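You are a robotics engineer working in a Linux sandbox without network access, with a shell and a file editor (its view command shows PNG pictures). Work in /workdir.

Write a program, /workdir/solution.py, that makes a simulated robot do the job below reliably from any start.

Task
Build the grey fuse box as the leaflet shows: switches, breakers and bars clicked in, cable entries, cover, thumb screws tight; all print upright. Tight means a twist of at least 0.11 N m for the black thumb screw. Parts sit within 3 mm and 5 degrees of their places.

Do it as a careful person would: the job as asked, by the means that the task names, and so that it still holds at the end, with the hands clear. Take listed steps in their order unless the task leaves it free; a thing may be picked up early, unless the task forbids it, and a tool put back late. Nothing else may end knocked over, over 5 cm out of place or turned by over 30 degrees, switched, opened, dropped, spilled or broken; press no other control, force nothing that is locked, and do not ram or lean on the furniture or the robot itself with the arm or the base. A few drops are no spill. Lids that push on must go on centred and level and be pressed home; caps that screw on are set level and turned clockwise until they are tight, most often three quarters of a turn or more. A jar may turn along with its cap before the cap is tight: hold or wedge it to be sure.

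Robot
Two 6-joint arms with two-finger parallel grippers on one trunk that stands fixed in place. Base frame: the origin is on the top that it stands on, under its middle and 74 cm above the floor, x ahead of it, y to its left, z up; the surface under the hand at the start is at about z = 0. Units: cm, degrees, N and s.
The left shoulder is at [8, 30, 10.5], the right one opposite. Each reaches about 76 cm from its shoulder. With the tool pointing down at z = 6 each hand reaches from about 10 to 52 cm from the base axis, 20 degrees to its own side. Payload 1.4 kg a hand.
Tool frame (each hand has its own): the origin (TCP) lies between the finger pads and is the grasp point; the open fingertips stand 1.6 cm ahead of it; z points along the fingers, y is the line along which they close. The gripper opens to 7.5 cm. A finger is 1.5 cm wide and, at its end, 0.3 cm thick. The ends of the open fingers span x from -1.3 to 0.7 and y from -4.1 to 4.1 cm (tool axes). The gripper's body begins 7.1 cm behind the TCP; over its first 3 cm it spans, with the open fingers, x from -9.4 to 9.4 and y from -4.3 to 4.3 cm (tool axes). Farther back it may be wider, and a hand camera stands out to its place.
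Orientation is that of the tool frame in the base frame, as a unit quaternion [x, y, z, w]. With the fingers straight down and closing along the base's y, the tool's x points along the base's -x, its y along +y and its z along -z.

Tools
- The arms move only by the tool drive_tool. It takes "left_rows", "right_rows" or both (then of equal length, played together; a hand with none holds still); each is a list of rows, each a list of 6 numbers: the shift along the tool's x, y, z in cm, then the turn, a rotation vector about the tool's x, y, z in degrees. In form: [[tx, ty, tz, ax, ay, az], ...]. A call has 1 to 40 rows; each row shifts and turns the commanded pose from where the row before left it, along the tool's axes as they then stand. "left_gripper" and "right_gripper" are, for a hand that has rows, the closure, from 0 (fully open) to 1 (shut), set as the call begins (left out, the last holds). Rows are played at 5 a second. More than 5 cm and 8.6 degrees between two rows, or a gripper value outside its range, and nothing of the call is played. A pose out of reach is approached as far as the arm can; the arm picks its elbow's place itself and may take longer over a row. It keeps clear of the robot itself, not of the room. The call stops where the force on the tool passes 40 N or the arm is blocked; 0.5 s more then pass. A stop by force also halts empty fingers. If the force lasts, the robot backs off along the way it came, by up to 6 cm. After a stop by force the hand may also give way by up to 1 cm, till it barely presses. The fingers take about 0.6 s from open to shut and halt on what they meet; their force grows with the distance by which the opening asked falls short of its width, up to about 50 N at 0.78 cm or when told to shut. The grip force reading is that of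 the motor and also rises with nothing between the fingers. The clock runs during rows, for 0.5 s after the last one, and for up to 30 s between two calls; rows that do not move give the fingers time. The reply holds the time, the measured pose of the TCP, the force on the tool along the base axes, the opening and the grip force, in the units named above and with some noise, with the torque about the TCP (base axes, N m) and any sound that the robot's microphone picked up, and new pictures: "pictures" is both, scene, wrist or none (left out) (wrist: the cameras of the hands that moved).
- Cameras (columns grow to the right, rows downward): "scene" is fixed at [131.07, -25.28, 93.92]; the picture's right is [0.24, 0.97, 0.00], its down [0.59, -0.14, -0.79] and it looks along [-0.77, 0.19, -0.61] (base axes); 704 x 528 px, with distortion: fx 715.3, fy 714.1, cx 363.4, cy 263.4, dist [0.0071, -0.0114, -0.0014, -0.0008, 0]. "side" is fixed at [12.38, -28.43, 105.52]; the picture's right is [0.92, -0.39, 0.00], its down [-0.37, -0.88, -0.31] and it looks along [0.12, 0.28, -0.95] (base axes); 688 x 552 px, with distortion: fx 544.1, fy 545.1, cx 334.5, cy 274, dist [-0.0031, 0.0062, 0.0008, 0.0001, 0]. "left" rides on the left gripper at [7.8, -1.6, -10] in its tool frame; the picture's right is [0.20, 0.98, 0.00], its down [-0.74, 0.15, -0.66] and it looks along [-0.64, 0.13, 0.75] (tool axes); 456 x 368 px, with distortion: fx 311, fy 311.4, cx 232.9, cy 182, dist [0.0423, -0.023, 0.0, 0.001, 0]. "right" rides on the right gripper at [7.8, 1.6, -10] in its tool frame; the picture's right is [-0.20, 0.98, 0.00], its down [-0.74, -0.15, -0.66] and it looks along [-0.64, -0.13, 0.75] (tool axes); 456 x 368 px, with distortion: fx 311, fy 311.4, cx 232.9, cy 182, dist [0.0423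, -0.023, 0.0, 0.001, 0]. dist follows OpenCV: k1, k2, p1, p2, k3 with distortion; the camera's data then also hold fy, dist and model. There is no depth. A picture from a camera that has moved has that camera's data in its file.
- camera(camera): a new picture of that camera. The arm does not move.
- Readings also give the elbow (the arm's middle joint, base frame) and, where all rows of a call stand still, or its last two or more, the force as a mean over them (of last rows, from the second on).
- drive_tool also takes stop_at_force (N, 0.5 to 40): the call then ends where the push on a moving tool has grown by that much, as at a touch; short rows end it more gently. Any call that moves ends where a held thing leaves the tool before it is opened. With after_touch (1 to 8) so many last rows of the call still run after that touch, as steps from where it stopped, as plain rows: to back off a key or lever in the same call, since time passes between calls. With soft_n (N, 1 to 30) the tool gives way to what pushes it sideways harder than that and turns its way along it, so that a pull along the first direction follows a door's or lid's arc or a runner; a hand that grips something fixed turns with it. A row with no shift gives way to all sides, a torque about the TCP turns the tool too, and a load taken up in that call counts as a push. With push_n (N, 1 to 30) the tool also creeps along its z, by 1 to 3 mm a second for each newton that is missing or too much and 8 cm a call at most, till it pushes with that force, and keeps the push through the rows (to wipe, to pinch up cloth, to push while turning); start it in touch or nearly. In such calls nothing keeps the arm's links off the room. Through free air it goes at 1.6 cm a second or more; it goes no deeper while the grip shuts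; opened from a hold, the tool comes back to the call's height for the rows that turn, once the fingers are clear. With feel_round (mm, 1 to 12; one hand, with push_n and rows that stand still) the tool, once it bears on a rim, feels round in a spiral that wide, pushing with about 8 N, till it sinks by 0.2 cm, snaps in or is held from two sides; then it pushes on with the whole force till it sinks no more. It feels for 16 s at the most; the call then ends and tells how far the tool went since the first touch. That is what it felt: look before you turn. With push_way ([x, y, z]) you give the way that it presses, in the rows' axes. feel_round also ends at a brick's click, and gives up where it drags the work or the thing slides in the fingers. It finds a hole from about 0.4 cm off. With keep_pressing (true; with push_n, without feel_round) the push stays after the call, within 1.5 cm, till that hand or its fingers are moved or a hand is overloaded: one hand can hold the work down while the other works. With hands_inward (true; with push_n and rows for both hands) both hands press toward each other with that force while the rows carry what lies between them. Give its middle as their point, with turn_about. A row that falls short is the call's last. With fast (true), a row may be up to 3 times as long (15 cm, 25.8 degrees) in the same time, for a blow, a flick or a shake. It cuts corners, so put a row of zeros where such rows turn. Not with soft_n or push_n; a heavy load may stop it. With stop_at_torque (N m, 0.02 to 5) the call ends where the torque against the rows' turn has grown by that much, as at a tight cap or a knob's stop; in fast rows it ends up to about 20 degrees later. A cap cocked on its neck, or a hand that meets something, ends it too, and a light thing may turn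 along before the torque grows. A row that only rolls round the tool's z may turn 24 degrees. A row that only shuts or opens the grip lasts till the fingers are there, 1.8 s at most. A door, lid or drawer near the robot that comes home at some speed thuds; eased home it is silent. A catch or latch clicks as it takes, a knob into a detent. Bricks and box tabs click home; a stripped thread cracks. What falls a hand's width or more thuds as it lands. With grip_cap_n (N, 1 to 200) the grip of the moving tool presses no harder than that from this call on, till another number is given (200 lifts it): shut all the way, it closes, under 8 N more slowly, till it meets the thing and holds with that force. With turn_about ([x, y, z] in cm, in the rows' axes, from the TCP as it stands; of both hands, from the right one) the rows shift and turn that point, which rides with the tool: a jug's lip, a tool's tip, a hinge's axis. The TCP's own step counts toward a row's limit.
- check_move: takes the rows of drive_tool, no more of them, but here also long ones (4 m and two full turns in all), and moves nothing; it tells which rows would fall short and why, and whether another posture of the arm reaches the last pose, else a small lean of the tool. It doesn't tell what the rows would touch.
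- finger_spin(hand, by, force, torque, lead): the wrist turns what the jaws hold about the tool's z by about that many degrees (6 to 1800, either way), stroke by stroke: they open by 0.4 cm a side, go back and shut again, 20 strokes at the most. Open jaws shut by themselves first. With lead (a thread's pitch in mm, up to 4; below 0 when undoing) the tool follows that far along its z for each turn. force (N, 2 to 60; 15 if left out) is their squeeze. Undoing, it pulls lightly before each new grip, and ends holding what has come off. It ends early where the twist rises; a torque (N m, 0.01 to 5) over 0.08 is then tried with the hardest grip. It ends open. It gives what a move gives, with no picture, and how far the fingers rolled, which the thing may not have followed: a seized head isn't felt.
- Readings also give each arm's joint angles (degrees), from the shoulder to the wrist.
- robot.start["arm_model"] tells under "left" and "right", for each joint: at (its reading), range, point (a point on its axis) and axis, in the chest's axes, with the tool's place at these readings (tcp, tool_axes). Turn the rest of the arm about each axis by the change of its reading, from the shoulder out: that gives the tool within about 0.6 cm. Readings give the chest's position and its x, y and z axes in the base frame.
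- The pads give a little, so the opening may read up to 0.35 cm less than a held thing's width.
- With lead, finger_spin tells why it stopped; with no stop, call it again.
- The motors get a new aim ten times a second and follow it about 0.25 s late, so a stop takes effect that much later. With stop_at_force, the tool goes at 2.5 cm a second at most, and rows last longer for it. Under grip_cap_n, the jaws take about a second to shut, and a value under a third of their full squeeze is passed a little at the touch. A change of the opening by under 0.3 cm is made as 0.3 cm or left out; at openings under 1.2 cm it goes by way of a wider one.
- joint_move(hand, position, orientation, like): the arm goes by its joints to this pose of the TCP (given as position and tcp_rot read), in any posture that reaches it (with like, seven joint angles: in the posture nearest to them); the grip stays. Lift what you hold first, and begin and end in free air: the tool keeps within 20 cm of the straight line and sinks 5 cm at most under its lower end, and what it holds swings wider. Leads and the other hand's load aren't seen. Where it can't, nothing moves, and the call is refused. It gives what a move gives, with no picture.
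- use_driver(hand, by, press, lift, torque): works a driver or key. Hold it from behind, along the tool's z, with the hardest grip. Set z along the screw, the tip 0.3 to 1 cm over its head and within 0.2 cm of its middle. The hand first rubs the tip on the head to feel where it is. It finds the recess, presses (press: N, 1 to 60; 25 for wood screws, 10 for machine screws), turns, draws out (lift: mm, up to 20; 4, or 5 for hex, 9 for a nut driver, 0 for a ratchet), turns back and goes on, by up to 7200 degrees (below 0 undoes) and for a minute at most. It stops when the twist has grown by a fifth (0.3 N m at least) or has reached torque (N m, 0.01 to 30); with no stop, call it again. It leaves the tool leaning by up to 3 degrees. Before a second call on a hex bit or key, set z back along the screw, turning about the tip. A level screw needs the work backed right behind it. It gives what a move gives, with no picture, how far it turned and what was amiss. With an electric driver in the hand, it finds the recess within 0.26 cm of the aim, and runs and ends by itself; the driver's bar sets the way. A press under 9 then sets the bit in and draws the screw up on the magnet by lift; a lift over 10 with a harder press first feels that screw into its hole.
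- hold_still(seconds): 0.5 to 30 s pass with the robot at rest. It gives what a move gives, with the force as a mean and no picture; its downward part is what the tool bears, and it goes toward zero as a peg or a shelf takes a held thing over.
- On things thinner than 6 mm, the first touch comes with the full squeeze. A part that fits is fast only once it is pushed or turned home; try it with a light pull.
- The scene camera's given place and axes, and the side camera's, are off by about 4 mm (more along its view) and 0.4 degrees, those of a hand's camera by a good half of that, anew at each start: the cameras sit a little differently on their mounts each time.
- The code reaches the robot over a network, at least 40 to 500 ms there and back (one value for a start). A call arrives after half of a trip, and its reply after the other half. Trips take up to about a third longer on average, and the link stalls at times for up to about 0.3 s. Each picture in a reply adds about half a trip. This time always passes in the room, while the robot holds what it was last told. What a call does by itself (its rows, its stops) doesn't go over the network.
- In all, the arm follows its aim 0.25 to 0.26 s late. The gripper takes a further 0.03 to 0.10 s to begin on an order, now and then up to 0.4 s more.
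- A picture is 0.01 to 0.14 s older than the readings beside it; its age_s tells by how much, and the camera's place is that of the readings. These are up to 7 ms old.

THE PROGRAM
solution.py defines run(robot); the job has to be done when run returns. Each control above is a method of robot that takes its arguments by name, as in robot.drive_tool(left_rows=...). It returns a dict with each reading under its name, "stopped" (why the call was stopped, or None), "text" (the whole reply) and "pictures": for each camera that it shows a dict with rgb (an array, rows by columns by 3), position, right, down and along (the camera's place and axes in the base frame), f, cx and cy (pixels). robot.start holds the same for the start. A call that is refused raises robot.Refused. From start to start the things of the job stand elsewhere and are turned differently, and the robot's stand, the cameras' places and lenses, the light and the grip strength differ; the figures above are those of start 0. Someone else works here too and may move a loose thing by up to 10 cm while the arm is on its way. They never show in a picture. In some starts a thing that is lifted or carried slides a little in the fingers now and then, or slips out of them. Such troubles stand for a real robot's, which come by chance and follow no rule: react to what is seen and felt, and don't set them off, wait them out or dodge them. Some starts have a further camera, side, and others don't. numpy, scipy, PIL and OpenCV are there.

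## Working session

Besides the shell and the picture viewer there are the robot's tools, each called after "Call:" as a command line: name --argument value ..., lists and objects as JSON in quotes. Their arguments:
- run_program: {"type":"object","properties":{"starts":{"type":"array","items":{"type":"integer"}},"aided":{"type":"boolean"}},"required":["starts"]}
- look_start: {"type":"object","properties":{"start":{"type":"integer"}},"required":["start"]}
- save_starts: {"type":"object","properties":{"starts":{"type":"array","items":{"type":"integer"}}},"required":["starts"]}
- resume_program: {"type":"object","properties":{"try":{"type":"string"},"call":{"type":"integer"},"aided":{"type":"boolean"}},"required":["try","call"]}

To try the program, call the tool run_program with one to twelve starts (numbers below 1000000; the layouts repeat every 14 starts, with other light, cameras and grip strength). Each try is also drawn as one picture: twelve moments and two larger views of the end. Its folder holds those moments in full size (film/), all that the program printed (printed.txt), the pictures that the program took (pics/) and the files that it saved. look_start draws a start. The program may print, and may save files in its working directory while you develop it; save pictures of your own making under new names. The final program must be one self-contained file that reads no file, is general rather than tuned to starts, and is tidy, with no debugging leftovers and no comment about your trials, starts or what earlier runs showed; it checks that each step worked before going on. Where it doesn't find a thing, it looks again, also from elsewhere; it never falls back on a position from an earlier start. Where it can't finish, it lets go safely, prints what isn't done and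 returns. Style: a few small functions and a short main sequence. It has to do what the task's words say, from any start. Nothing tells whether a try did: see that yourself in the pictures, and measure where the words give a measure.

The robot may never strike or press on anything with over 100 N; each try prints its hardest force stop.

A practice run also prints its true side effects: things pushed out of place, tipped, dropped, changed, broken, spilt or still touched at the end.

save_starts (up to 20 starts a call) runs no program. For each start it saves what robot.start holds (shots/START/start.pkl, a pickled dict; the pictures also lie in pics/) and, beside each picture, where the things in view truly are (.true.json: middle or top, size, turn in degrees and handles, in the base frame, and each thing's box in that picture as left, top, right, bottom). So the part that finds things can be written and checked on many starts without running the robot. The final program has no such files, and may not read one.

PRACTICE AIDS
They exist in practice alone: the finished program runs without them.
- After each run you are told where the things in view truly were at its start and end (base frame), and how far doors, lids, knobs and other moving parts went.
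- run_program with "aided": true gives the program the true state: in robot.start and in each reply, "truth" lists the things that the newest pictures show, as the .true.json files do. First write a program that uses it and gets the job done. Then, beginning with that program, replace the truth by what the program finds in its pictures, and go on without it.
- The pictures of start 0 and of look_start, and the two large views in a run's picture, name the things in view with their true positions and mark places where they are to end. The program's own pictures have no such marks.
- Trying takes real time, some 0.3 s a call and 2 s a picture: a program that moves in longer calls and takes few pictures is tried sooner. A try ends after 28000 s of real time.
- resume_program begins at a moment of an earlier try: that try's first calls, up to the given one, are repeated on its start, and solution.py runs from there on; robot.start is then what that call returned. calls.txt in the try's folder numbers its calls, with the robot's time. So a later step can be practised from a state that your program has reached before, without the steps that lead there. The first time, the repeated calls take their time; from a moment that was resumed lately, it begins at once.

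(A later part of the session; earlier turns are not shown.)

View /workdir/v/m.png

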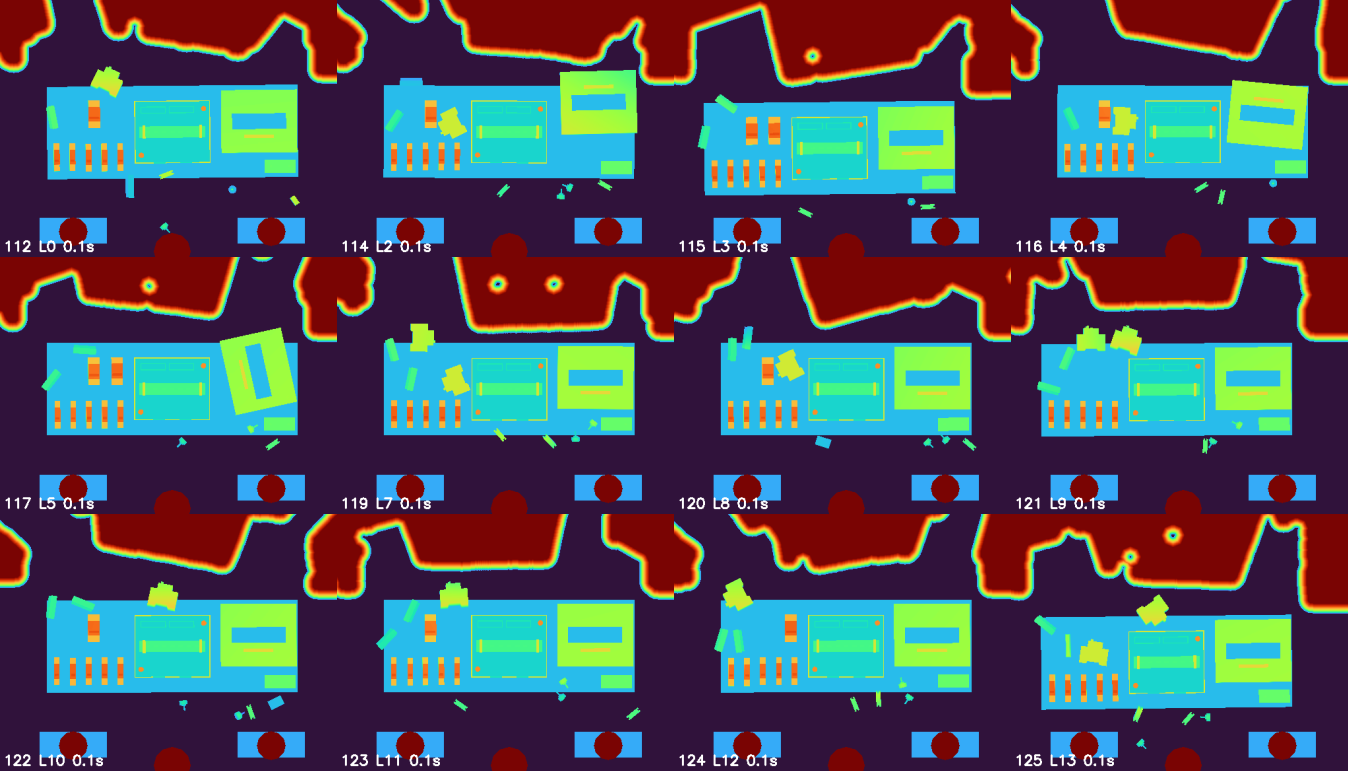

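```bash
cd /workdir; ls -la src dev; wc -l src/*.py
```

```text
dev:
total 3128
drwxr-xr-x 3 agent agent    4096 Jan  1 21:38 .
drwxr-xr-x 9 agent agent    4096 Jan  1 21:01 ..
drwxr-xr-x 2 agent agent    4096 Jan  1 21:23 __pycache__
-rw-r--r-- 1 agent agent     963 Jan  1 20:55 a.log
-rw-r--r-- 1 agent agent    1169 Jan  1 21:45 a.txt
-rw-r--r-- 1 agent agent    1167 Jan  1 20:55 b.log
-rw-r--r-- 1 agent agent     819 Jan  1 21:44 b.txt
-rw-r--r-- 1 agent agent    2129 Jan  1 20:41 ba0.py
-rw-r--r-- 1 agent agent   47708 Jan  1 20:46 boxobs.pkl
-rwxr-xr-x 1 agent agent      67 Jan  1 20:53 build.sh
-rw-r--r-- 1 agent agent    1034 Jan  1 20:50 cal.py
-rw-r--r-- 1 agent agent    2159 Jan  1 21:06 calib.pkl
-rw-r--r-- 1 agent agent   46386 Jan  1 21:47 core.py
-rw-r--r-- 1 agent agent     749 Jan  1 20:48 crops.py
-rw-r--r-- 1 agent agent    1398 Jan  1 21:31 data.py
-rw-r--r-- 1 agent agent    1139 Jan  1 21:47 det.py
-rw-r--r-- 1 agent agent  123134 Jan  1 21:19 det100.pkl
-rw-r--r-- 1 agent agent  115773 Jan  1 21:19 det104.pkl
-rw-r--r-- 1 agent agent   18850 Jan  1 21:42 det112.pkl
-rw-r--r-- 1 agent agent   13556 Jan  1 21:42 det114.pkl
-rw-r--r-- 1 agent agent   23098 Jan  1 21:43 det115.pkl
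-rw-r--r-- 1 agent agent   10073 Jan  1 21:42 det116.pkl
-rw-r--r-- 1 agent agent   11019 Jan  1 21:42 det117.pkl
-rw-r--r-- 1 agent agent   19336 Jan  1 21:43 det119.pkl
-rw-r--r-- 1 agent agent   14934 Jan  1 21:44 det120.pkl
-rw-r--r-- 1 agent agent   16861 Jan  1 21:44 det121.pkl
-rw-r--r-- 1 agent agent   11404 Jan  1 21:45 det122.pkl
-rw-r--r-- 1 agent agent   10372 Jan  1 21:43 det123.pkl
-rw-r--r-- 1 agent agent   12257 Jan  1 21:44 det124.pkl
-rw-r--r-- 1 agent agent   17166 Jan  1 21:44 det125.pkl
-rw-r--r-- 1 agent agent     174 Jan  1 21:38 detall.sh
-rw-r--r-- 1 agent agent     623 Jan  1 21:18 detshow.py
-rw-r--r-- 1 agent agent    1743 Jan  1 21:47 detview.py
-rw-r--r-- 1 agent agent    3903 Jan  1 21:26 dv.py
-rw-r--r-- 1 agent agent    1401 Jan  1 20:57 exp1.py
-rw-r--r-- 1 agent agent    1298 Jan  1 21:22 exp2.py
-rw-r--r-- 1 agent agent     822 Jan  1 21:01 fake.py
-rw-r--r-- 1 agent agent    2174 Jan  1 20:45 fitbox.py
-rw-r--r-- 1 agent agent    1210 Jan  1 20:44 fitfing.py
-rw-r--r-- 1 agent agent    3187 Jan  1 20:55 fitparts.py
-rw-r--r-- 1 agent agent    1736 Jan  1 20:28 kin.py
-rw-r--r-- 1 agent agent     410 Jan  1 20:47 lay.py
-rw-r--r-- 1 agent agent    7443 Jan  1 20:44 models0.py
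-rw-r--r-- 1 agent agent     801 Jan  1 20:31 mont.py
-rw-r--r-- 1 agent agent    3399 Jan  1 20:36 mv.py
-rw-r--r-- 1 agent agent    1634 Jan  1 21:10 oldviews.py
-rwxr-xr-x 1 agent agent     113 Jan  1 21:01 py
-rw-r--r-- 1 agent agent     510 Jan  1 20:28 reach.py
-rw-r--r-- 1 agent agent   46988 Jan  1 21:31 sight.pkl
-rw-r--r-- 1 agent agent     378 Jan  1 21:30 sight.py
-rw-r--r-- 1 agent agent 2450080 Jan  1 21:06 stats.pkl
-rw-r--r-- 1 agent agent    1927 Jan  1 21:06 stats.py
-rw-r--r-- 1 agent agent     335 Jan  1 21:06 t.py
-rw-r--r-- 1 agent agent    7879 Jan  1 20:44 vis0.py

src:
total 64
drwxr-xr-x 2 agent agent  4096 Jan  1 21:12 .
drwxr-xr-x 9 agent agent  4096 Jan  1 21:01 ..
-rw-r--r-- 1 agent agent  4137 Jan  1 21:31 a_geo.py
-rw-r--r-- 1 agent agent  3989 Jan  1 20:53 b_shape.py
-rw-r--r-- 1 agent agent 10734 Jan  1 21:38 c_view.py
-rw-r--r-- 1 agent agent  5933 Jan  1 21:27 d_kit.py
-rw-r--r-- 1 agent agent  7219 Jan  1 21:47 e_room.py
-rw-r--r-- 1 agent agent  3269 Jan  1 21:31 f_arm.py
-rw-r--r-- 1 agent agent 11105 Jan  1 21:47 g_bench.py
  109 src/a_geo.py
   77 src/b_shape.py
  190 src/c_view.py
  102 src/d_kit.py
  142 src/e_room.py
   69 src/f_arm.py
  197 src/g_bench.py
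  886 total
```

```bash
cd /workdir; cat src/a_geo.py src/b_shape.py src/d_kit.py
```

```text
"""Builds the kitchen fuse box with two arms and their hand cameras.

Units are cm, degrees and N; poses are 4x4 matrices. Every part is a small solid model that is
fitted to the edges in the hand pictures. Sightings of the box calibrate the arms as they work.
"""
import enum
import functools
import itertools
from types import SimpleNamespace

import cv2
import numpy as np
from scipy.linalg import block_diag
from scipy.optimize import least_squares
from scipy.spatial import ConvexHull
from scipy.spatial.transform import Rotation


class Trouble(Exception):
    """A step did not work."""


# ---------------------------------------------------------------- poses and arm geometry

X, Y, Z = np.eye(3)
SHOULDER = {"left": np.array([6, 30, 10.5]), "right": np.array([6, -30, 10.5])}
UPPER_ARM, FOREARM, WRIST, ELBOW_BEND = 26.41, 25.22, 7.46, 13.82
WRIST_TO_TCP = np.array([4.39, 0, 16.6])
JOINT_MIN = np.array([-148, -88, 2, -88, -88, -118])
JOINT_MAX = np.array([148, 118, 175, 88, 88, 118])
OPENING = 7.5


def turn(axis, angle=1):
    """Rotation matrices for one angle or an array of angles about an axis."""
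    vector = np.multiply.outer(angle, np.asarray(axis, float))
    return Rotation.from_rotvec(vector.reshape(-1, 3), degrees=True).as_matrix().reshape(vector.shape + (3,))


def angles(rotation):
    return Rotation.from_matrix(rotation).as_rotvec(degrees=True)


def pose(rotation=np.eye(3), place=(0, 0, 0)):
    out = np.zeros(np.broadcast_shapes(np.shape(rotation)[:-2], np.shape(place)[:-1]) + (4, 4))
    out[..., :3, :3], out[..., :3, 3], out[..., 3, 3] = rotation, place, 1
    return out


def shift(x=0, y=0, z=0):
    return pose(place=(x, y, z))


inv = np.linalg.inv
norm = functools.partial(np.linalg.norm, axis=-1)


def carry(frame, points):
    """Points given in a frame (or in each of many frames), seen from outside it."""
    moved = np.atleast_2d(points) @ np.swapaxes(frame[..., :3, :3], -1, -2) + frame[..., None, :3, 3]
    return moved if np.ndim(points) > 1 else moved[..., 0, :]


def twist(frame):
    return np.concatenate([frame[..., :3, 3], angles(frame[..., :3, :3])], -1)


def unit(angle):
    """Direction in the arm's plane, so many degrees outward from straight up."""
    angle = np.radians(angle)
    return np.stack([np.sin(angle), 0 * angle, np.cos(angle)], -1)


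def links(shoulder, q):
    """Elbow point, wrist frame and tool frame for joint angles q."""
    base = pose(turn(Z, q[..., 0]), shoulder)
    pitch = q[..., 1:4].sum(-1)
    elbow = 2 * X + UPPER_ARM * unit(q[..., 1])
    centre = elbow + FOREARM * unit(q[..., 1] + q[..., 2] - ELBOW_BEND) + WRIST * unit(pitch)
    wrist = base @ pose(turn(Y, pitch), centre)
    tool = wrist @ pose(turn(X, q[..., 4]) @ turn(Z, q[..., 5])) @ pose(place=WRIST_TO_TCP)
    return (base @ pose(place=elbow))[..., :3, 3], wrist, tool


def forward(shoulder, q):
    return links(shoulder, q)[2]


def joints(shoulder, tool):
    """Joint angles for tool poses; a pose out of reach gets an elbow angle outside its range."""
    axes = tool[..., :3, :3]
    x, y, z = np.moveaxis(tool[..., :3, 3] - axes @ WRIST_TO_TCP - shoulder, -1, 0)
    heading = np.arctan2(y, x)
    cos, sin = np.cos(heading)[..., None], np.sin(heading)[..., None]
    out, across = cos * axes[..., 0, :] + sin * axes[..., 1, :], cos * axes[..., 1, :] - sin * axes[..., 0, :]
    pitch = np.arctan2(out[..., 2], axes[..., 2, 2]) % (2 * np.pi)
    reach, rise = np.hypot(x, y) - 2 - WRIST * np.sin(pitch), z - WRIST * np.cos(pitch)
    bend = np.arccos(np.clip((reach ** 2 + rise ** 2 - UPPER_ARM ** 2 - FOREARM ** 2) / (2 * UPPER_ARM * FOREARM), -1, 1))
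    lean = np.arctan2(reach, rise) - np.arctan2(FOREARM * np.sin(bend), UPPER_ARM + FOREARM * np.cos(bend))
    elbow = np.where(bend > 0.1, bend + np.radians(ELBOW_BEND), -1)
    return np.degrees(np.stack([heading, lean, elbow, pitch - lean - elbow, -np.arcsin(across[..., 2].clip(-1, 1)),
                                np.arctan2(across[..., 0], across[..., 1])], -1))


def slack(q):
    """Degrees left to the nearest joint limit."""
    return np.minimum(q - JOINT_MIN, JOINT_MAX - q).min(-1)


# ---------------------------------------------------------------- solid models

def block(x0, x1, y0, y1, z0, z1):
    return np.array(list(itertools.product((x0, x1), (y0, y1), (z0, z1))), float)


def slab(half_x, half_y, z0, z1, x=0, y=0):
    return block(x - half_x, x + half_x, y - half_y, y + half_y, z0, z1)


def drum(radius, z0, z1, x=0, y=0, sides=12):
    ring = carry(pose(turn(Z, np.arange(sides) * 360 / sides)), radius * X * 2 / (1 + np.cos(np.pi / sides)))
    return np.r_[ring + (x, y, z0), ring + (x, y, z1)]


def prism(axis, start, end, profile):
    return np.array([np.insert(corner, axis, at) for at in (start, end) for corner in np.array(profile, float)])


class Shape:
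    """Convex solids with a colour each: their face planes, and points along their edges."""

    def __init__(self, solids, spacing=0.3):
        self.solids = solids
        planes, self.first, colours, self.edges = [], [], [], []
        for number, (corners, colour) in enumerate(solids):
            hull = ConvexHull(corners)
            same = np.abs(hull.equations[:, None] - hull.equations).max(2) < 1e-5
            kept, face = np.unique(same.argmax(1), return_inverse=True)
            face += len(planes)
            self.first.append(len(planes))
            planes += list(hull.equations[kept])
            colours += [colour] * len(kept)
            for (one, corner), other in np.ndenumerate(hull.neighbors):
                if face[one] < face[other]:
                    a, b = np.delete(hull.simplices[one], corner)
                    count = max(1, round(norm(corners[a] - corners[b]) / spacing))
                    self.edges += [(number, a, b, (k + 0.5) / count, face[one], face[other]) for k in range(count)]
        self.planes, self.colours = np.array(planes), np.array(colours, float)
        self.faces = np.array([edge[4:] for edge in self.edges])
        self.points, self.tangents = self.edge_points(solids)
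        self.corners = np.concatenate([corners for corners, _ in solids])
        self.centre = (self.corners.min(0) + self.corners.max(0)) / 2
        self.radius = norm(self.corners - self.centre).max()

    def edge_points(self, solids):
        a, b = (np.array([solids[edge[0]][0][edge[end]] for edge in self.edges]) for end in (1, 2))
        return a + (b - a) * [[edge[3]] for edge in self.edges], (b - a) / norm(b - a)[:, None]

    def distance(self, points):
        """How far points lie outside the shape (a lower bound; negative inside)."""
        heights = points @ self.planes[:, :3].T + self.planes[:, 3]
        return np.maximum.reduceat(heights, self.first, axis=-1).min(-1)


def cast(items, origins, rays):
    """First hits of rays on (shape, pose) items: distance, normal, colour and item number."""
    depth, owner = np.full(len(rays), np.inf), np.full(len(rays), -1)
    normal, colour = np.zeros((2, len(rays), 3))
    for number, (shape, place) in enumerate(items):
        near = np.flatnonzero(norm(np.cross(carry(place, shape.centre) - origins, rays)) < shape.radius * norm(rays))
        if not len(near):
            continue
        normals = (place[:3, :3] @ shape.planes[:, :3].T).astype(np.float32)
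        start = origins if origins.ndim == 1 else origins[near]
        slope = rays[near].astype(np.float32) @ normals + np.float32(1e-9)
        cross = ((place[:3, 3] - start) @ normals - shape.planes[:, 3]).astype(np.float32) / slope
        enter = np.where(slope < 0, cross, -np.inf)
        inside = np.maximum.reduceat(enter, shape.first, axis=1)
        outside = np.minimum.reduceat(np.where(slope > 0, cross, np.inf), shape.first, axis=1)
        hit = np.where((inside <= outside) & (inside > 0), inside, np.inf).min(1)
        closer = hit < depth[near]
        face, near = (enter[closer] == hit[closer, None]).argmax(1), near[closer]
        depth[near], normal[near], colour[near], owner[near] = hit[closer], normals.T[face], shape.colours[face], number
    return depth, normal, colour, owner


# ---------------------------------------------------------------- the kit
# Every model has its origin in the middle of its underside; print reads along +x with +y up.

GREY, WHITE, STEEL, BLACK = (190, 188, 180), (235, 230, 215), (225, 225, 225), (45, 45, 45)
BLUE, GREEN, YELLOW, RED, BRASS = (50, 100, 200), (45, 135, 55), (230, 185, 35), (200, 40, 40), (210, 150, 40)
BOARD_TOP = 1.2
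POSTS = ((-9.5, -7), (9.5, 7))
SOCKETS = {BLUE: -5.8, GREEN: 2.8}


def box_solids():
    solids = [(slab(11.2, 9.2, 0, 0.4), GREY), (block(-11.5, 11.5, 9.2, 9.5, 0, 3.6), GREY),
              (block(-2.2, 2.2, -9.5, -9.2, 0, 3.6), GREY), (slab(10, 1.75, 1.3, 1.4), STEEL)]
    solids += [(slab(0.7, 0.25, 1.35, 1.41, 2.5 * k), (90, 85, 80)) for k in range(-3, 4)]
    for s, post in zip((-1, 1), POSTS):
        stop = [(s * 8.16, 1.4), (s * 9, 1.4), (s * 9, 3.7), (s * 8.45, 3.7), (s * 8.16, 3.3)]
        solids += [(block(s * 11.5, s * 11.2, -9.2, 9.2, 0, 3.6), GREY), (block(s * 5.8, s * 11.5, -9.5, -9.2, 0, 3.6), GREY),
                   (block(s * 2.2, s * 5.8, -9.5, -9.2, 0, 0.8), GREY), (prism(1, -2, 2, stop), (100, 100, 100)),
                   (drum(0.8, 0.4, 6, *post), GREY), (drum(0.3, 5.9, 6.01, *post, sides=8), BLACK)]
        for colour, x in SOCKETS.items():
            solids += [(slab(3.85, 0.13, 0.4, 0.86, x, 6.7 + s * 0.93), colour), (slab(0.13, 0.8, 0.4, 0.86, x + s * 3.72, 6.7), colour)]
    return solids


def cover_solids():
    sign = prism(2, 2.6, 2.71, [(-1.45, -8.7), (1.45, -8.7), (0, -6.05)])
    solids = [(slab(4.5, 0.5, 2.7, 4.25, 0, -4.6), WHITE), (sign, (150, 120, 25))]
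    for s, post in zip((-1, 1), POSTS):
        solids += [(block(-11.5, 11.5, s * 2.37, s * 9.5, 2.4, 2.7), WHITE), (block(s * 8.2, s * 11.5, -2.37, 2.37, 2.4, 2.7), WHITE),
                   (block(s * 11.2, s * 11.5, -9.5, 9.5, 0, 2.4), WHITE), (block(-11.2, 11.2, s * 9.2, s * 9.5, 0, 2.4), WHITE),
                   (drum(0.35, 2.6, 2.71, *post, sides=8), BLACK)]
    return solids


def module_solids(half, colour):
    solids = [(slab(half, 4.2, 0.7, 5.1), GREY), (slab(half, 2.26, 5.1, 6.95), GREY),
              (slab(half - 0.24, 0.36, 6.95, 7.56, 0, -1.1), colour), (slab(half - 0.1, 1.18, 6.85, 6.96, 0, 0.85), colour)]
    for s in (-1, 1):
        solids.append((prism(0, -half, half, [(s * 4.2, 0), (s * 4.2, 0.7), (s * 1.8, 0.7), (s * 1.8, 0.45), (s * 2.13, 0)]), GREY))
        solids += [(drum(0.38, 5, 5.11, x, s * 3.3, 8), (150, 150, 145)) for x in ((-0.9, 0.9) if half > 1 else (0,))]
    return solids


def bar_solids(colour):
    return [(np.r_[slab(3.34, 0.54, 0, 0)[::2], slab(3.5, 0.7, 0.24, 1.8)], colour), (slab(3.3, 0.43, 1.8, 2.58), BRASS)]


def entry_solids():
    solids = [(slab(1.74, 0.22, 0, 2.8), BLACK)]
    for s in (-1, 1):
        solids.append((prism(0, -2.2, 2.2, [(s * 0.7, 0), (s * 0.7, 2.8), (s * 0.22, 2.8), (s * 0.22, 0.4), (s * 0.45, 0)]), BLACK))
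        solids += [(drum(radius, s * 0.6, s * depth, x, 1.4)[:, [0, 2, 1]], colour) for x in (-1.02, 1.02)
                   for radius, depth, colour in ((0.72, 0.705, (140, 140, 135)), (0.44, 0.71, BLACK))]
    return solids


def screw_solids():
    return [(drum(1.2, 1.9, 3.1), BLACK), (drum(0.68, 1.5, 1.9), BLACK), (drum(0.24, 0, 1.5, sides=8), (140, 140, 135))]


@functools.cache
def hand_shape(width, swell=0.0):
    """The gripper in its tool frame; swell fattens the fingers so that they safely hide their own edges."""
    tip, knuckle, root, slide = (1.6, -0.6, 0, 0.28), (-1.1, -3.17, 0.12, 0.76), (-4.76, -6.2, 0.29, 2.29), (-6.2, -9.4, 0.36, 2.36)
    solids = [(block(-9, 0.6, -6, 6, -8, -6.3), BLACK)]
    for s, pair in itertools.product((-1, 1), ((tip, knuckle), (knuckle, root), ((-4.76, -9.4, 0.29, 2.29), slide))):
        corners = [(x, s * (width / 2 + y), z + swell) for z, back, inner, outer in pair
                   for x in (0.59 + swell, back - swell) for y in (inner - swell, outer + 2 * swell)]
        solids.append((np.array(corners), BLACK))
    return Shape(solids)



class Kind:
    """A sort of part: a model for each colour, the hues and attitudes to look for, and the half turn that hardly shows."""

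    def __init__(self, name, count, models, signs, flip=None, spacing=0.3):
        self.name, self.count, self.signs = name, count, signs
        self.shapes = {colour: Shape(solids, spacing) for colour, solids in models.items()}
        self.shape = next(iter(self.shapes.values()))
        middle = pose(place=self.shape.centre)
        self.flips = [pose()] + ([] if flip is None else [middle @ pose(turn(flip, 180)) @ inv(middle)])


def tilted(axis, *tilts):
    return turn(axis, np.array(tilts))


BOX = Kind("box", 1, {GREY: box_solids()}, {}, spacing=0.4)
COVER = Kind("cover", 1, {WHITE: cover_solids()}, {Hue.PALE: tilted(X, 0)}, Z, 0.4)
SWITCH = Kind("switch", 2, {colour: module_solids(1.75, colour) for colour in (RED, BLACK)},
              {Hue.RED: tilted(Y, 0), Hue.DARK: tilted(Y, 0), Hue.PALE: tilted(Y, 90)}, Z)
BREAKER = Kind("breaker", 5, {colour: module_solids(0.85, colour) for colour in (BLUE, YELLOW)},
               {Hue.BLUE: tilted(Y, 0), Hue.YELLOW: tilted(Y, 0), Hue.PALE: tilted(Y, 90)}, Z)
BAR = Kind("bar", 2, {colour: bar_solids(colour) for colour in SOCKETS}, dict.fromkeys((Hue.BLUE, Hue.GREEN), tilted(X, 0, 90)), spacing=0.25)
ENTRY = Kind("cable entry", 2, {BLACK: entry_solids()}, {Hue.DARK: np.r_[tilted(X, 0, 90), tilted(Y, 20, 90)]}, X, 0.2)
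SCREW = Kind("thumb screw", 2, {BLACK: screw_solids()}, {Hue.DARK: tilted(X, 0, 61, 93, 140, 180)}, spacing=0.15)
HOLES = ((29.8, -10.7), (35.3, -10.7))
BOARD = Shape([(slab(38, 14, -BOARD_TOP, 0), WOOD), (slab(4.7, 2, 0, 1.8, 32.55, -10.7), WOOD)]
              + [(drum(0.36, 1.7, 1.81, *hole, sides=8), BLACK) for hole in HOLES], 0.6)
STAND = Shape([(drum(5.5, 0, 60), BLACK)] + [(solid, BLACK) for y in (-30, 30) for solid in (drum(4.3, 0, 16, 6, y), slab(4, 10.3, 0, 1, 6.3, y))], 5)
```

```bash
cd /workdir; cat src/c_view.py src/e_room.py
```

```text
# ---------------------------------------------------------------- fitting models to pictures

WOOD = (175, 140, 95)
Hue = enum.IntEnum("Hue", "WOOD PALE DARK BLUE GREEN YELLOW RED")
OPPONENT = np.array([[0.33, 0.34, 0.33], [1, 0, -1], [-0.7, 1.4, -0.7]], np.float32)


def tones(rgb):
    """Brightness, red against blue and green against both, on a log scale."""
    return np.log(np.asarray(rgb, np.float32) + 25) @ OPPONENT.T


def hues(tone):
    """Names tones by the nearest of the kit's colours; brightness counts from that of the wood."""
    light, warm, green = np.moveaxis(tone, -1, 0)
    rules = (warm < -0.2, (green < -0.15) & (warm > 0.3), warm > 0.62, green > 0.35, warm > 0.17, light < -0.15)
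    return np.select(rules, (Hue.BLUE, Hue.RED, Hue.YELLOW, Hue.GREEN, Hue.WOOD, Hue.DARK), Hue.PALE)


def hue_of(colour):
    return hues(tones(colour) - (tones(WOOD)[0], 0, 0))


def painted(outlines, size):
    mask = np.zeros(size[::-1], np.uint8)
    for spots in outlines:
        cv2.fillConvexPoly(mask, cv2.convexHull(np.int32(4 * spots)), 1, shift=2)
    return mask


class View:
    """An undistorted picture of a hand camera, with the state of the arm that took it."""

    def __init__(self, picture, arm):
        self.focal, self.middle = np.array([picture["f"], picture["fy"]]), np.array([picture["cx"], picture["cy"]])
        lens = np.r_[np.c_[np.diag(self.focal), self.middle], [Z]]
        rgb = cv2.undistort(np.ascontiguousarray(picture["rgb"]), lens, np.array(picture["dist"], float))
        self.rgb = cv2.GaussianBlur(rgb.astype(np.float32), (0, 0), 0.5)
        self.size = np.array(rgb.shape[1::-1])
        self.arm, self.reading, self.width = arm, arm.reading, arm.width
        self.aim()
        self.fingers = self.silhouette([self.hand])

    def aim(self):
        """Places the camera by the arm's present calibration."""
        self.tool = forward(self.arm.shoulder, self.reading + self.arm.offsets)
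        self.camera = self.tool @ self.arm.mount
        self.eye, self.hand = self.camera[:3, 3], (hand_shape(self.width, 0.12), self.tool)

    def pixels(self, points):
        local = (points - self.eye) @ self.camera[:3, :3]
        return local[..., :2] / np.maximum(local[..., 2:], 0.1) * self.focal + self.middle

    def rays(self, pixels):
        flat = (pixels - self.middle) / self.focal
        return np.concatenate([flat, np.ones_like(flat[..., :1])], -1) @ self.camera[:3, :3].T

    def depth(self, points):
        return (points - self.eye) @ self.camera[:3, 2]

    def at_height(self, pixels, height):
        rays = self.rays(pixels)
        return self.eye + rays * ((height - self.eye[2]) / np.minimum(rays[..., 2:], -0.01))

    def inside(self, pixels, border=4):
        return ((pixels > border) & (pixels < self.size - 1 - border)).all(-1)

    def shows(self, item):
        """The share of an item that is in the picture and clear of the fingers."""
        spots = self.pixels(carry(item[1], item[0].points))
        x, y = spots[self.inside(spots)].astype(int).T
        return (self.fingers[y, x] == 0).sum() / len(spots)

    def silhouette(self, items):
        return painted([self.pixels(carry(place, corners)) for shape, place in items for corners, _ in shape.solids], self.size)

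    def render(self, items, pixels):
        return cast(items, self.eye, self.rays(pixels))

    def tone(self):
        """Tones with the colour cast taken out by the grey fingers, and brightness against that of the wood."""
        tone = tones(cv2.GaussianBlur(self.rgb, (0, 0), 0.8))
        tone -= np.median(tone[cv2.erode(self.fingers, np.ones((21, 21))) > 0], 0)
        wood = (self.fingers == 0) & (tone[..., 1] > 0.2) & (tone[..., 1] < 0.5)
        tone[..., 0] -= np.median(tone[wood, 0]) if wood.mean() > 0.03 else 0.6
        return tone

    def hue(self):
        return hues(self.tone).astype(np.uint8)

    def hue_votes(self, item, others):
        """For each hue: how many pixels of an item do have it, and how many should."""
        shape, place = item
        corners = np.clip(self.pixels(carry(place, shape.corners)), 3, self.size - 4)
        grid = np.stack(np.meshgrid(*np.linspace(corners.min(0), corners.max(0), 36).T), -1).reshape(-1, 2).round()
        _, normal, colour, owner = self.render([item, self.hand] + others, grid)
        (x, y), hue, upward = grid[owner == 0].astype(int).T, hue_of(colour[owner == 0]), normal[owner == 0, 2] > 0.7
        seen, light = self.hue[y, x], self.tone[y, x, 0]
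        shaded = (hue != Hue.DARK) & ~upward & (light < -0.15) & (seen <= Hue.DARK)
        shining = (hue == Hue.DARK) & (seen == Hue.PALE) & (light < 0.1) | (hue == Hue.YELLOW) & (light > 0.45)
        return np.array([np.bincount(hue, weights, 8) for weights in ((seen == hue) | shaded | shining, None)])

    def outline(self, item, others):
        """The edge points of an item that should show, with their normals and steps in tone."""
        shape, place = item
        points = carry(place, shape.points)
        at = self.pixels(points)
        facing = shape.planes @ np.r_[carry(inv(place), self.eye), 1] > 0
        index = np.flatnonzero(facing[shape.faces].any(1) & self.inside(at))
        points, at = points[index], at[index]
        away = self.depth(points)
        along = self.pixels(points + 0.01 * shape.tangents[index] @ place[:3, :3].T) - at
        across = along[:, ::-1] * (-1, 1) / (norm(along)[:, None] + 1e-9)
        sides = self.render([item] + others, np.r_[at - 0.3 * across, at + 0.3 * across])
        depth, normal, colour, owner = (value.reshape(2, len(at), *value.shape[1:]) for value in sides)
        lit = colour * np.interp(normal[..., 2:], (-1, 0, 1), (0.45, 0.55, 1))
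        tone = tones(np.where(owner[..., None] < 0, WOOD, lit))
        behind = np.clip(depth - away, -9, 9)
        shown = (np.abs(behind) < 0.25).any(0) & (behind > -0.4).all(0) & (norm(along) * away > 0.002 * self.focal[0])
        real = (np.abs(tone[1] - tone[0]).max(1) > 0.12) | ((normal[0] * normal[1]).sum(1) < 0.8) | (behind.max(0) > 0.5)
        keep = shown & real
        return index[keep], at[keep], across[keep], (tone[1] - tone[0])[keep]

    def find_edges(self, item, others, reach):
        """Edge points of an item, their normals, where along these the picture's edges lie, the trust in each, and how clear it should be."""
        index, at, across, step = self.outline(item, others)
        if not len(index):
            return item[0].points[index], across, *np.zeros((3, 0))
        offsets = np.arange(-reach - 1, reach + 1.01, 0.5)
        line = at[:, None] + offsets[:, None] * across[:, None]
        rgb = sum(cv2.remap(self.rgb, (line + k * (across[:, None, ::-1] * (1, -1))).astype(np.float32), None,
                            cv2.INTER_LINEAR, borderMode=cv2.BORDER_REPLICATE) for k in (-1.2, 0, 1.2)) / 3
        slope = (rgb[:, 4:] - rgb[:, :-4]) / (rgb.mean(1, keepdims=True) + 25) @ OPPONENT.T
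        signed = (np.abs(step) > (0.3, 0.25, 0.25))[:, None]
        strength = np.where(signed, slope * np.sign(step)[:, None], 0.6 * np.abs(slope)).sum(2)
        before, here, after, offsets = strength[:, :-2], strength[:, 1:-1], strength[:, 2:], offsets[3:-3]
        merit = ((here >= before) & (here > after) & (here > 0)) * here / (np.abs(here) + 0.15) * np.exp(-0.5 * (offsets / reach) ** 2)
        best = np.arange(len(at)), merit.argmax(1)
        fine = (before[best] - after[best]) / np.minimum(before[best] - 2 * here[best] + after[best], -1e-6)
        found = (at * across).sum(1) + offsets[best[1]] + 0.25 * fine.clip(-1, 1)
        trust = (merit[best] > 0) * np.clip((here[best] - 0.04) / 0.2, 0, 1)
        return item[0].points[index], across, found, trust, np.clip(np.abs(step).max(1) / 0.6, 0.5, 1) ** 2

    def leverage(self, points, across, pivot):
        """Pixels that edge points move across their edges per cm of shift and per degree of turn."""
        local = (points - self.eye) @ self.camera[:3, :3]
        pull = np.c_[across, -(across * local[:, :2]).sum(1) / local[:, 2]] * self.focal[0] / local[:, 2:]
        pull = pull @ self.camera[:3, :3].T
        return np.c_[pull, np.radians(np.cross(points - pivot, pull))]


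def fit(views, item, others, spread, reaches=(8, 5, 3, 2), axes=np.eye(3), prior=None):
    """Fits an item's pose to the edges in some views; gives its pose in each, and the share of edges confirmed.

    spread holds the prior's three shifts and three turns along the given axes. Since the arms are not exact,
    the item may lie a little elsewhere in all views but the last."""
    shape, place = item
    prior = place if prior is None else prior
    scale = np.kron(np.eye(2), axes.T) / np.array(spread)[:, None]
    stiffness = 4 * block_diag(scale.T @ scale, np.eye(3 * len(views) - 3) / 0.25 ** 2)
    slips = np.zeros((len(views), 3))
    for reach in reaches:
        edges = [view.find_edges((shape, pose(place=slip) @ place), others + [view.hand] * (view.hand[0] is not shape), reach)
                 for view, slip in zip(views, slips)]
        trust, clear = np.concatenate([edge[3:] for edge in edges], 1)
        if len(trust) < 12:
            return pose(place=slips) @ place, 0.0
        for _ in range(3):
            pivot, rows, miss = carry(place, shape.centre), [], []
            for view, slip, own, (points, across, found, *_) in zip(views, slips, np.eye(len(views)), edges):
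                points = carry(place, points) + slip
                lever = view.leverage(points, across, pivot)
                rows.append(np.c_[lever, np.kron(own[:-1], lever[:, :3])])
                miss.append(found - (view.pixels(points) * across).sum(1))
            rows, miss = np.concatenate(rows), np.concatenate(miss)
            weighted = rows.T * (trust / (1 + (miss / (0.25 * reach)) ** 2) ** 2)
            back = np.r_[carry(prior, shape.centre) - pivot, angles(prior[:3, :3] @ place[:3, :3].T), -slips[:-1].ravel()]
            move = np.linalg.solve(weighted @ rows + stiffness, weighted @ miss + stiffness @ back)
            place = pose(turn(move[3:6]), pivot + move[:3]) @ pose(place=-pivot) @ place
            slips[:-1] += move[6:].reshape(-1, 3)
    return pose(place=slips) @ place, float(np.average(trust * (np.abs(miss) < 1.2), weights=clear))


def hue_agreement(views, shape, places, others):
    """The mean over an item's hues of the share that does show; small patches count almost like large ones."""
    good, total = sum(view.hue_votes((shape, place), others) for view, place in zip(views, places))
    return float(np.average(good / (total + 1e-9), weights=np.minimum(total, 0.1 * total.sum()) + 1e-9))

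# ---------------------------------------------------------------- keeping clear

def skin(corners, spacing):
    """Points spread over the surface of a convex solid."""
    cloud = [corners]
    for a, b, c in corners[ConvexHull(corners).simplices]:
        count = int(2 * max(norm(b - a), norm(c - a)) / spacing) + 1
        u, v = np.triu_indices(count + 1)
        cloud.append(a + np.outer(u, b - a) / count + np.outer(count - v, c - a) / count)
    cloud = np.concatenate(cloud)
    return np.r_[corners, cloud[np.unique(np.round(cloud / spacing), axis=0, return_index=True)[1]]]


@functools.cache
def hand_cloud(side, width):
    """Surface points of a gripper and its camera; the bulky parts carry a margin."""
    eye = -1.6 if side == "left" else 1.6
    fingers = [skin(corners, 0.3 if corners[:, 2].max() > 1 else 0.6) for corners, _ in hand_shape(width).solids[1:]]
    bulk = (block(-9.6, 1, -4.7, 4.7, -10, -6.2), drum(3.4, -20, -10, -4.4), slab(2.5, 2.3, -13.5, -8.3, 8, eye), block(-3, 7, -2, 2, -14, -11))
    return np.concatenate(fingers + [skin(corners, 1.0) for corners in bulk])


NO_LOAD = np.zeros((0, 3))
WRIST_CLOUD = np.r_[skin(drum(3.6, -10.5, 3.5)[:, ::-1], 1.5), skin(slab(4, 4.5, -11, 0), 2.0)]


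def arm_cloud(arm, q, width, load=NO_LOAD):
    """Surface points of the wrist, the hand and its load, for one or many sets of joint angles."""
    _, wrist, tool = links(arm.shoulder, q)
    cloud = np.r_[hand_cloud(arm.side, width), load]
    return np.concatenate([carry(tool, cloud), carry(wrist, WRIST_CLOUD)], -2)


def folds_up(arm, q):
    """Whether the hand or its camera comes near the arm's own links."""
    elbow, wrist, tool = links(arm.shoulder, q)
    points = carry(tool, np.array([[8, 0, -11], [0, 0, 0], [-8, 0, -7], [0, 5, -6], [0, -5, -6]]))
    near = False
    for start, end, keep in ((arm.shoulder, elbow, 7.0), (elbow, carry(wrist, -WRIST * Z), 6.0)):
        way, away = (end - start)[..., None, :], points - start[..., None, :]
        share = np.clip((away * way).sum(-1) / norm(way) ** 2, 0, 1)
        near = near | (norm(away - share[..., None] * way).min(-1) < keep)
    return near


class Relief:
    """A height map of the bench with the given (shape, pose) items on it."""
    CELL, CORNER, SIZE = 0.2, np.array([-20, -70]), np.array([500, 700])
    MARGINS = (0.1, 0.2, 0.4, 0.6, 1.0, 2.0)

    def __init__(self, items, height=0):
        self.height = np.zeros(self.SIZE, np.float32) + height
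        for shape, place in items:
            cells, tops = self.stamp(shape, place.round(3).tobytes())
            self.height[cells] = np.maximum(self.height[cells], tops)
        self.layers = []
        for margin in self.MARGINS:
            disc = cv2.getStructuringElement(cv2.MORPH_ELLIPSE, (2 * int(margin / self.CELL + 0.01) + 1,) * 2)
            self.layers.append((cv2.dilate(self.height, disc) + margin).ravel())

    @classmethod
    @functools.lru_cache(60)
    def stamp(cls, shape, place):
        place = np.frombuffer(place).reshape(4, 4)
        cells = cls.cells(carry(place, shape.corners))
        window = tuple(slice(low, high + 1) for low, high in zip(cells.min(0), cells.max(0)))
        spots = (np.moveaxis(np.mgrid[window], 0, -1) + 0.5) * cls.CELL + cls.CORNER
        tops = [99 - cast([(shape, place)], np.c_[row, np.full(len(row), 99)], np.tile(-Z, (len(row), 1)))[0] for row in spots]
        return window, np.float32(tops)

    @classmethod
    def cells(cls, points):
        return np.clip(((points[..., :2] - cls.CORNER) / cls.CELL).astype(int), 0, cls.SIZE - 1)

    def under(self, points):
        cells = self.cells(points)
        return self.height[cells[..., 0], cells[..., 1]]

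    def room(self, clouds):
        """The widest of the margins that each cloud of points keeps; 0 where it touches."""
        cells = self.cells(clouds)
        index = cells[..., 0] * self.SIZE[1] + cells[..., 1]
        return np.max([(clouds[..., 2] > layer[index]).all(-1) * margin for margin, layer in zip(self.MARGINS, self.layers)], 0)


def raised(arm, q, height):
    """A posture about so much higher; the hand leans outward where it has to."""
    higher = joints(arm.shoulder, shift(z=height) @ forward(arm.shoulder, q))
    higher = higher if higher[2] > 20 else q - (0, 1.2 * height, 0, 0, 0, 0)
    return np.clip(higher, np.minimum(JOINT_MIN + arm.offsets + 4, q), np.maximum(JOINT_MAX + arm.offsets - 4, q))


def sweep(arm, start, goal, step=4.0):
    """Postures from start (left out) to goal, each a row's length from the one before."""
    move = twist(inv(forward(arm.shoulder, np.linspace(start, goal, 9)[:-1])) @ forward(arm.shoulder, np.linspace(start, goal, 9)[1:]))
    count = int(8 * max(norm(move[:, :3]).max() / step, norm(move[:, 3:]).max() / 8.2)) + 1
    return np.linspace(start, goal, count + 1)[1:]


def route(arm, start, goal, relief, width, load):
    """A way between two postures that rises just enough to pass over everything."""
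    def room(path):
        return (relief.room(arm_cloud(arm, path, width, load)) * ~folds_up(arm, path)).min()

    def ladder(q):
        rungs = [(0, q, 2.0)]
        for height in (2, 4, 6, 9, 12, 16):
            rungs.append((height, raised(arm, q, height), min(rungs[-1][2], room(raised(arm, q, height)[None]))))
        return rungs

    best = -np.inf, None
    for up, down in sorted(itertools.product(ladder(start), ladder(goal)), key=lambda pair: pair[0][0] + pair[1][0]):
        free = room(np.r_[[up[1]], sweep(arm, up[1], down[1], 2.0)])
        merit = free - 3 * (min(up[2], down[2]) == 0)
        if merit > best[0]:
            best = merit, up, down
        if merit >= 2:
            break
    merit, up, down = best
    if merit <= 0:
        raise Trouble("no clear way for the arm")
    legs = [(start, up[1], 2.5)] * (up[0] > 0) + [(up[1], down[1], 4.0)] + [(down[1], goal, 2.5)] * (down[0] > 0)
    return np.concatenate([sweep(arm, *leg) for leg in legs])


def viewpoints(arm, target, distance, relief, earlier=()):
    """Clear postures from which the hand camera shows a point above the fingers: steeply, and unlike earlier views."""
    heading = np.degrees(np.arctan2(*(target - arm.shoulder)[1::-1]))
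    choices = itertools.product(range(-135, 136, 15), range(-30, 61, 6), (-30, -15, 0, 15, 30), (0.85, 1, 1.2), (-0.3, 0, 0.3))
    spin, lean, roll, scale, aside = np.array(list(choices)).T
    axes = turn(Z, heading) @ turn(X, roll) @ turn(Y, 180 - lean) @ turn(Z, spin)
    ray = (axes @ arm.mount[:3, :3] @ (np.outer(aside, X) + (0, -0.25, 1))[..., None])[..., 0]
    ray /= norm(ray)[:, None]
    q = joints(arm.shoulder, pose(axes, target - axes @ arm.mount[:3, 3] - distance * scale[:, None] * ray))
    cost = np.degrees(np.arccos(-ray[:, 2])) + 0.15 * np.abs(q - arm.q).max(1) + 0.1 * np.abs(roll) + 60 * (np.abs(scale - 1) + np.abs(aside))
    for view in earlier:
        cost += 3 * np.maximum(0, 35 - np.degrees(np.arccos(np.minimum(ray @ (target - view.eye) / norm(target - view.eye), 1))))
    usable = (slack(q - arm.offsets) > 4) & ~folds_up(arm, q)
    for index in np.argsort(cost):
        if usable[index] and relief.room(arm_cloud(arm, q[index], arm.width)) >= 2:
            yield q[index]
```

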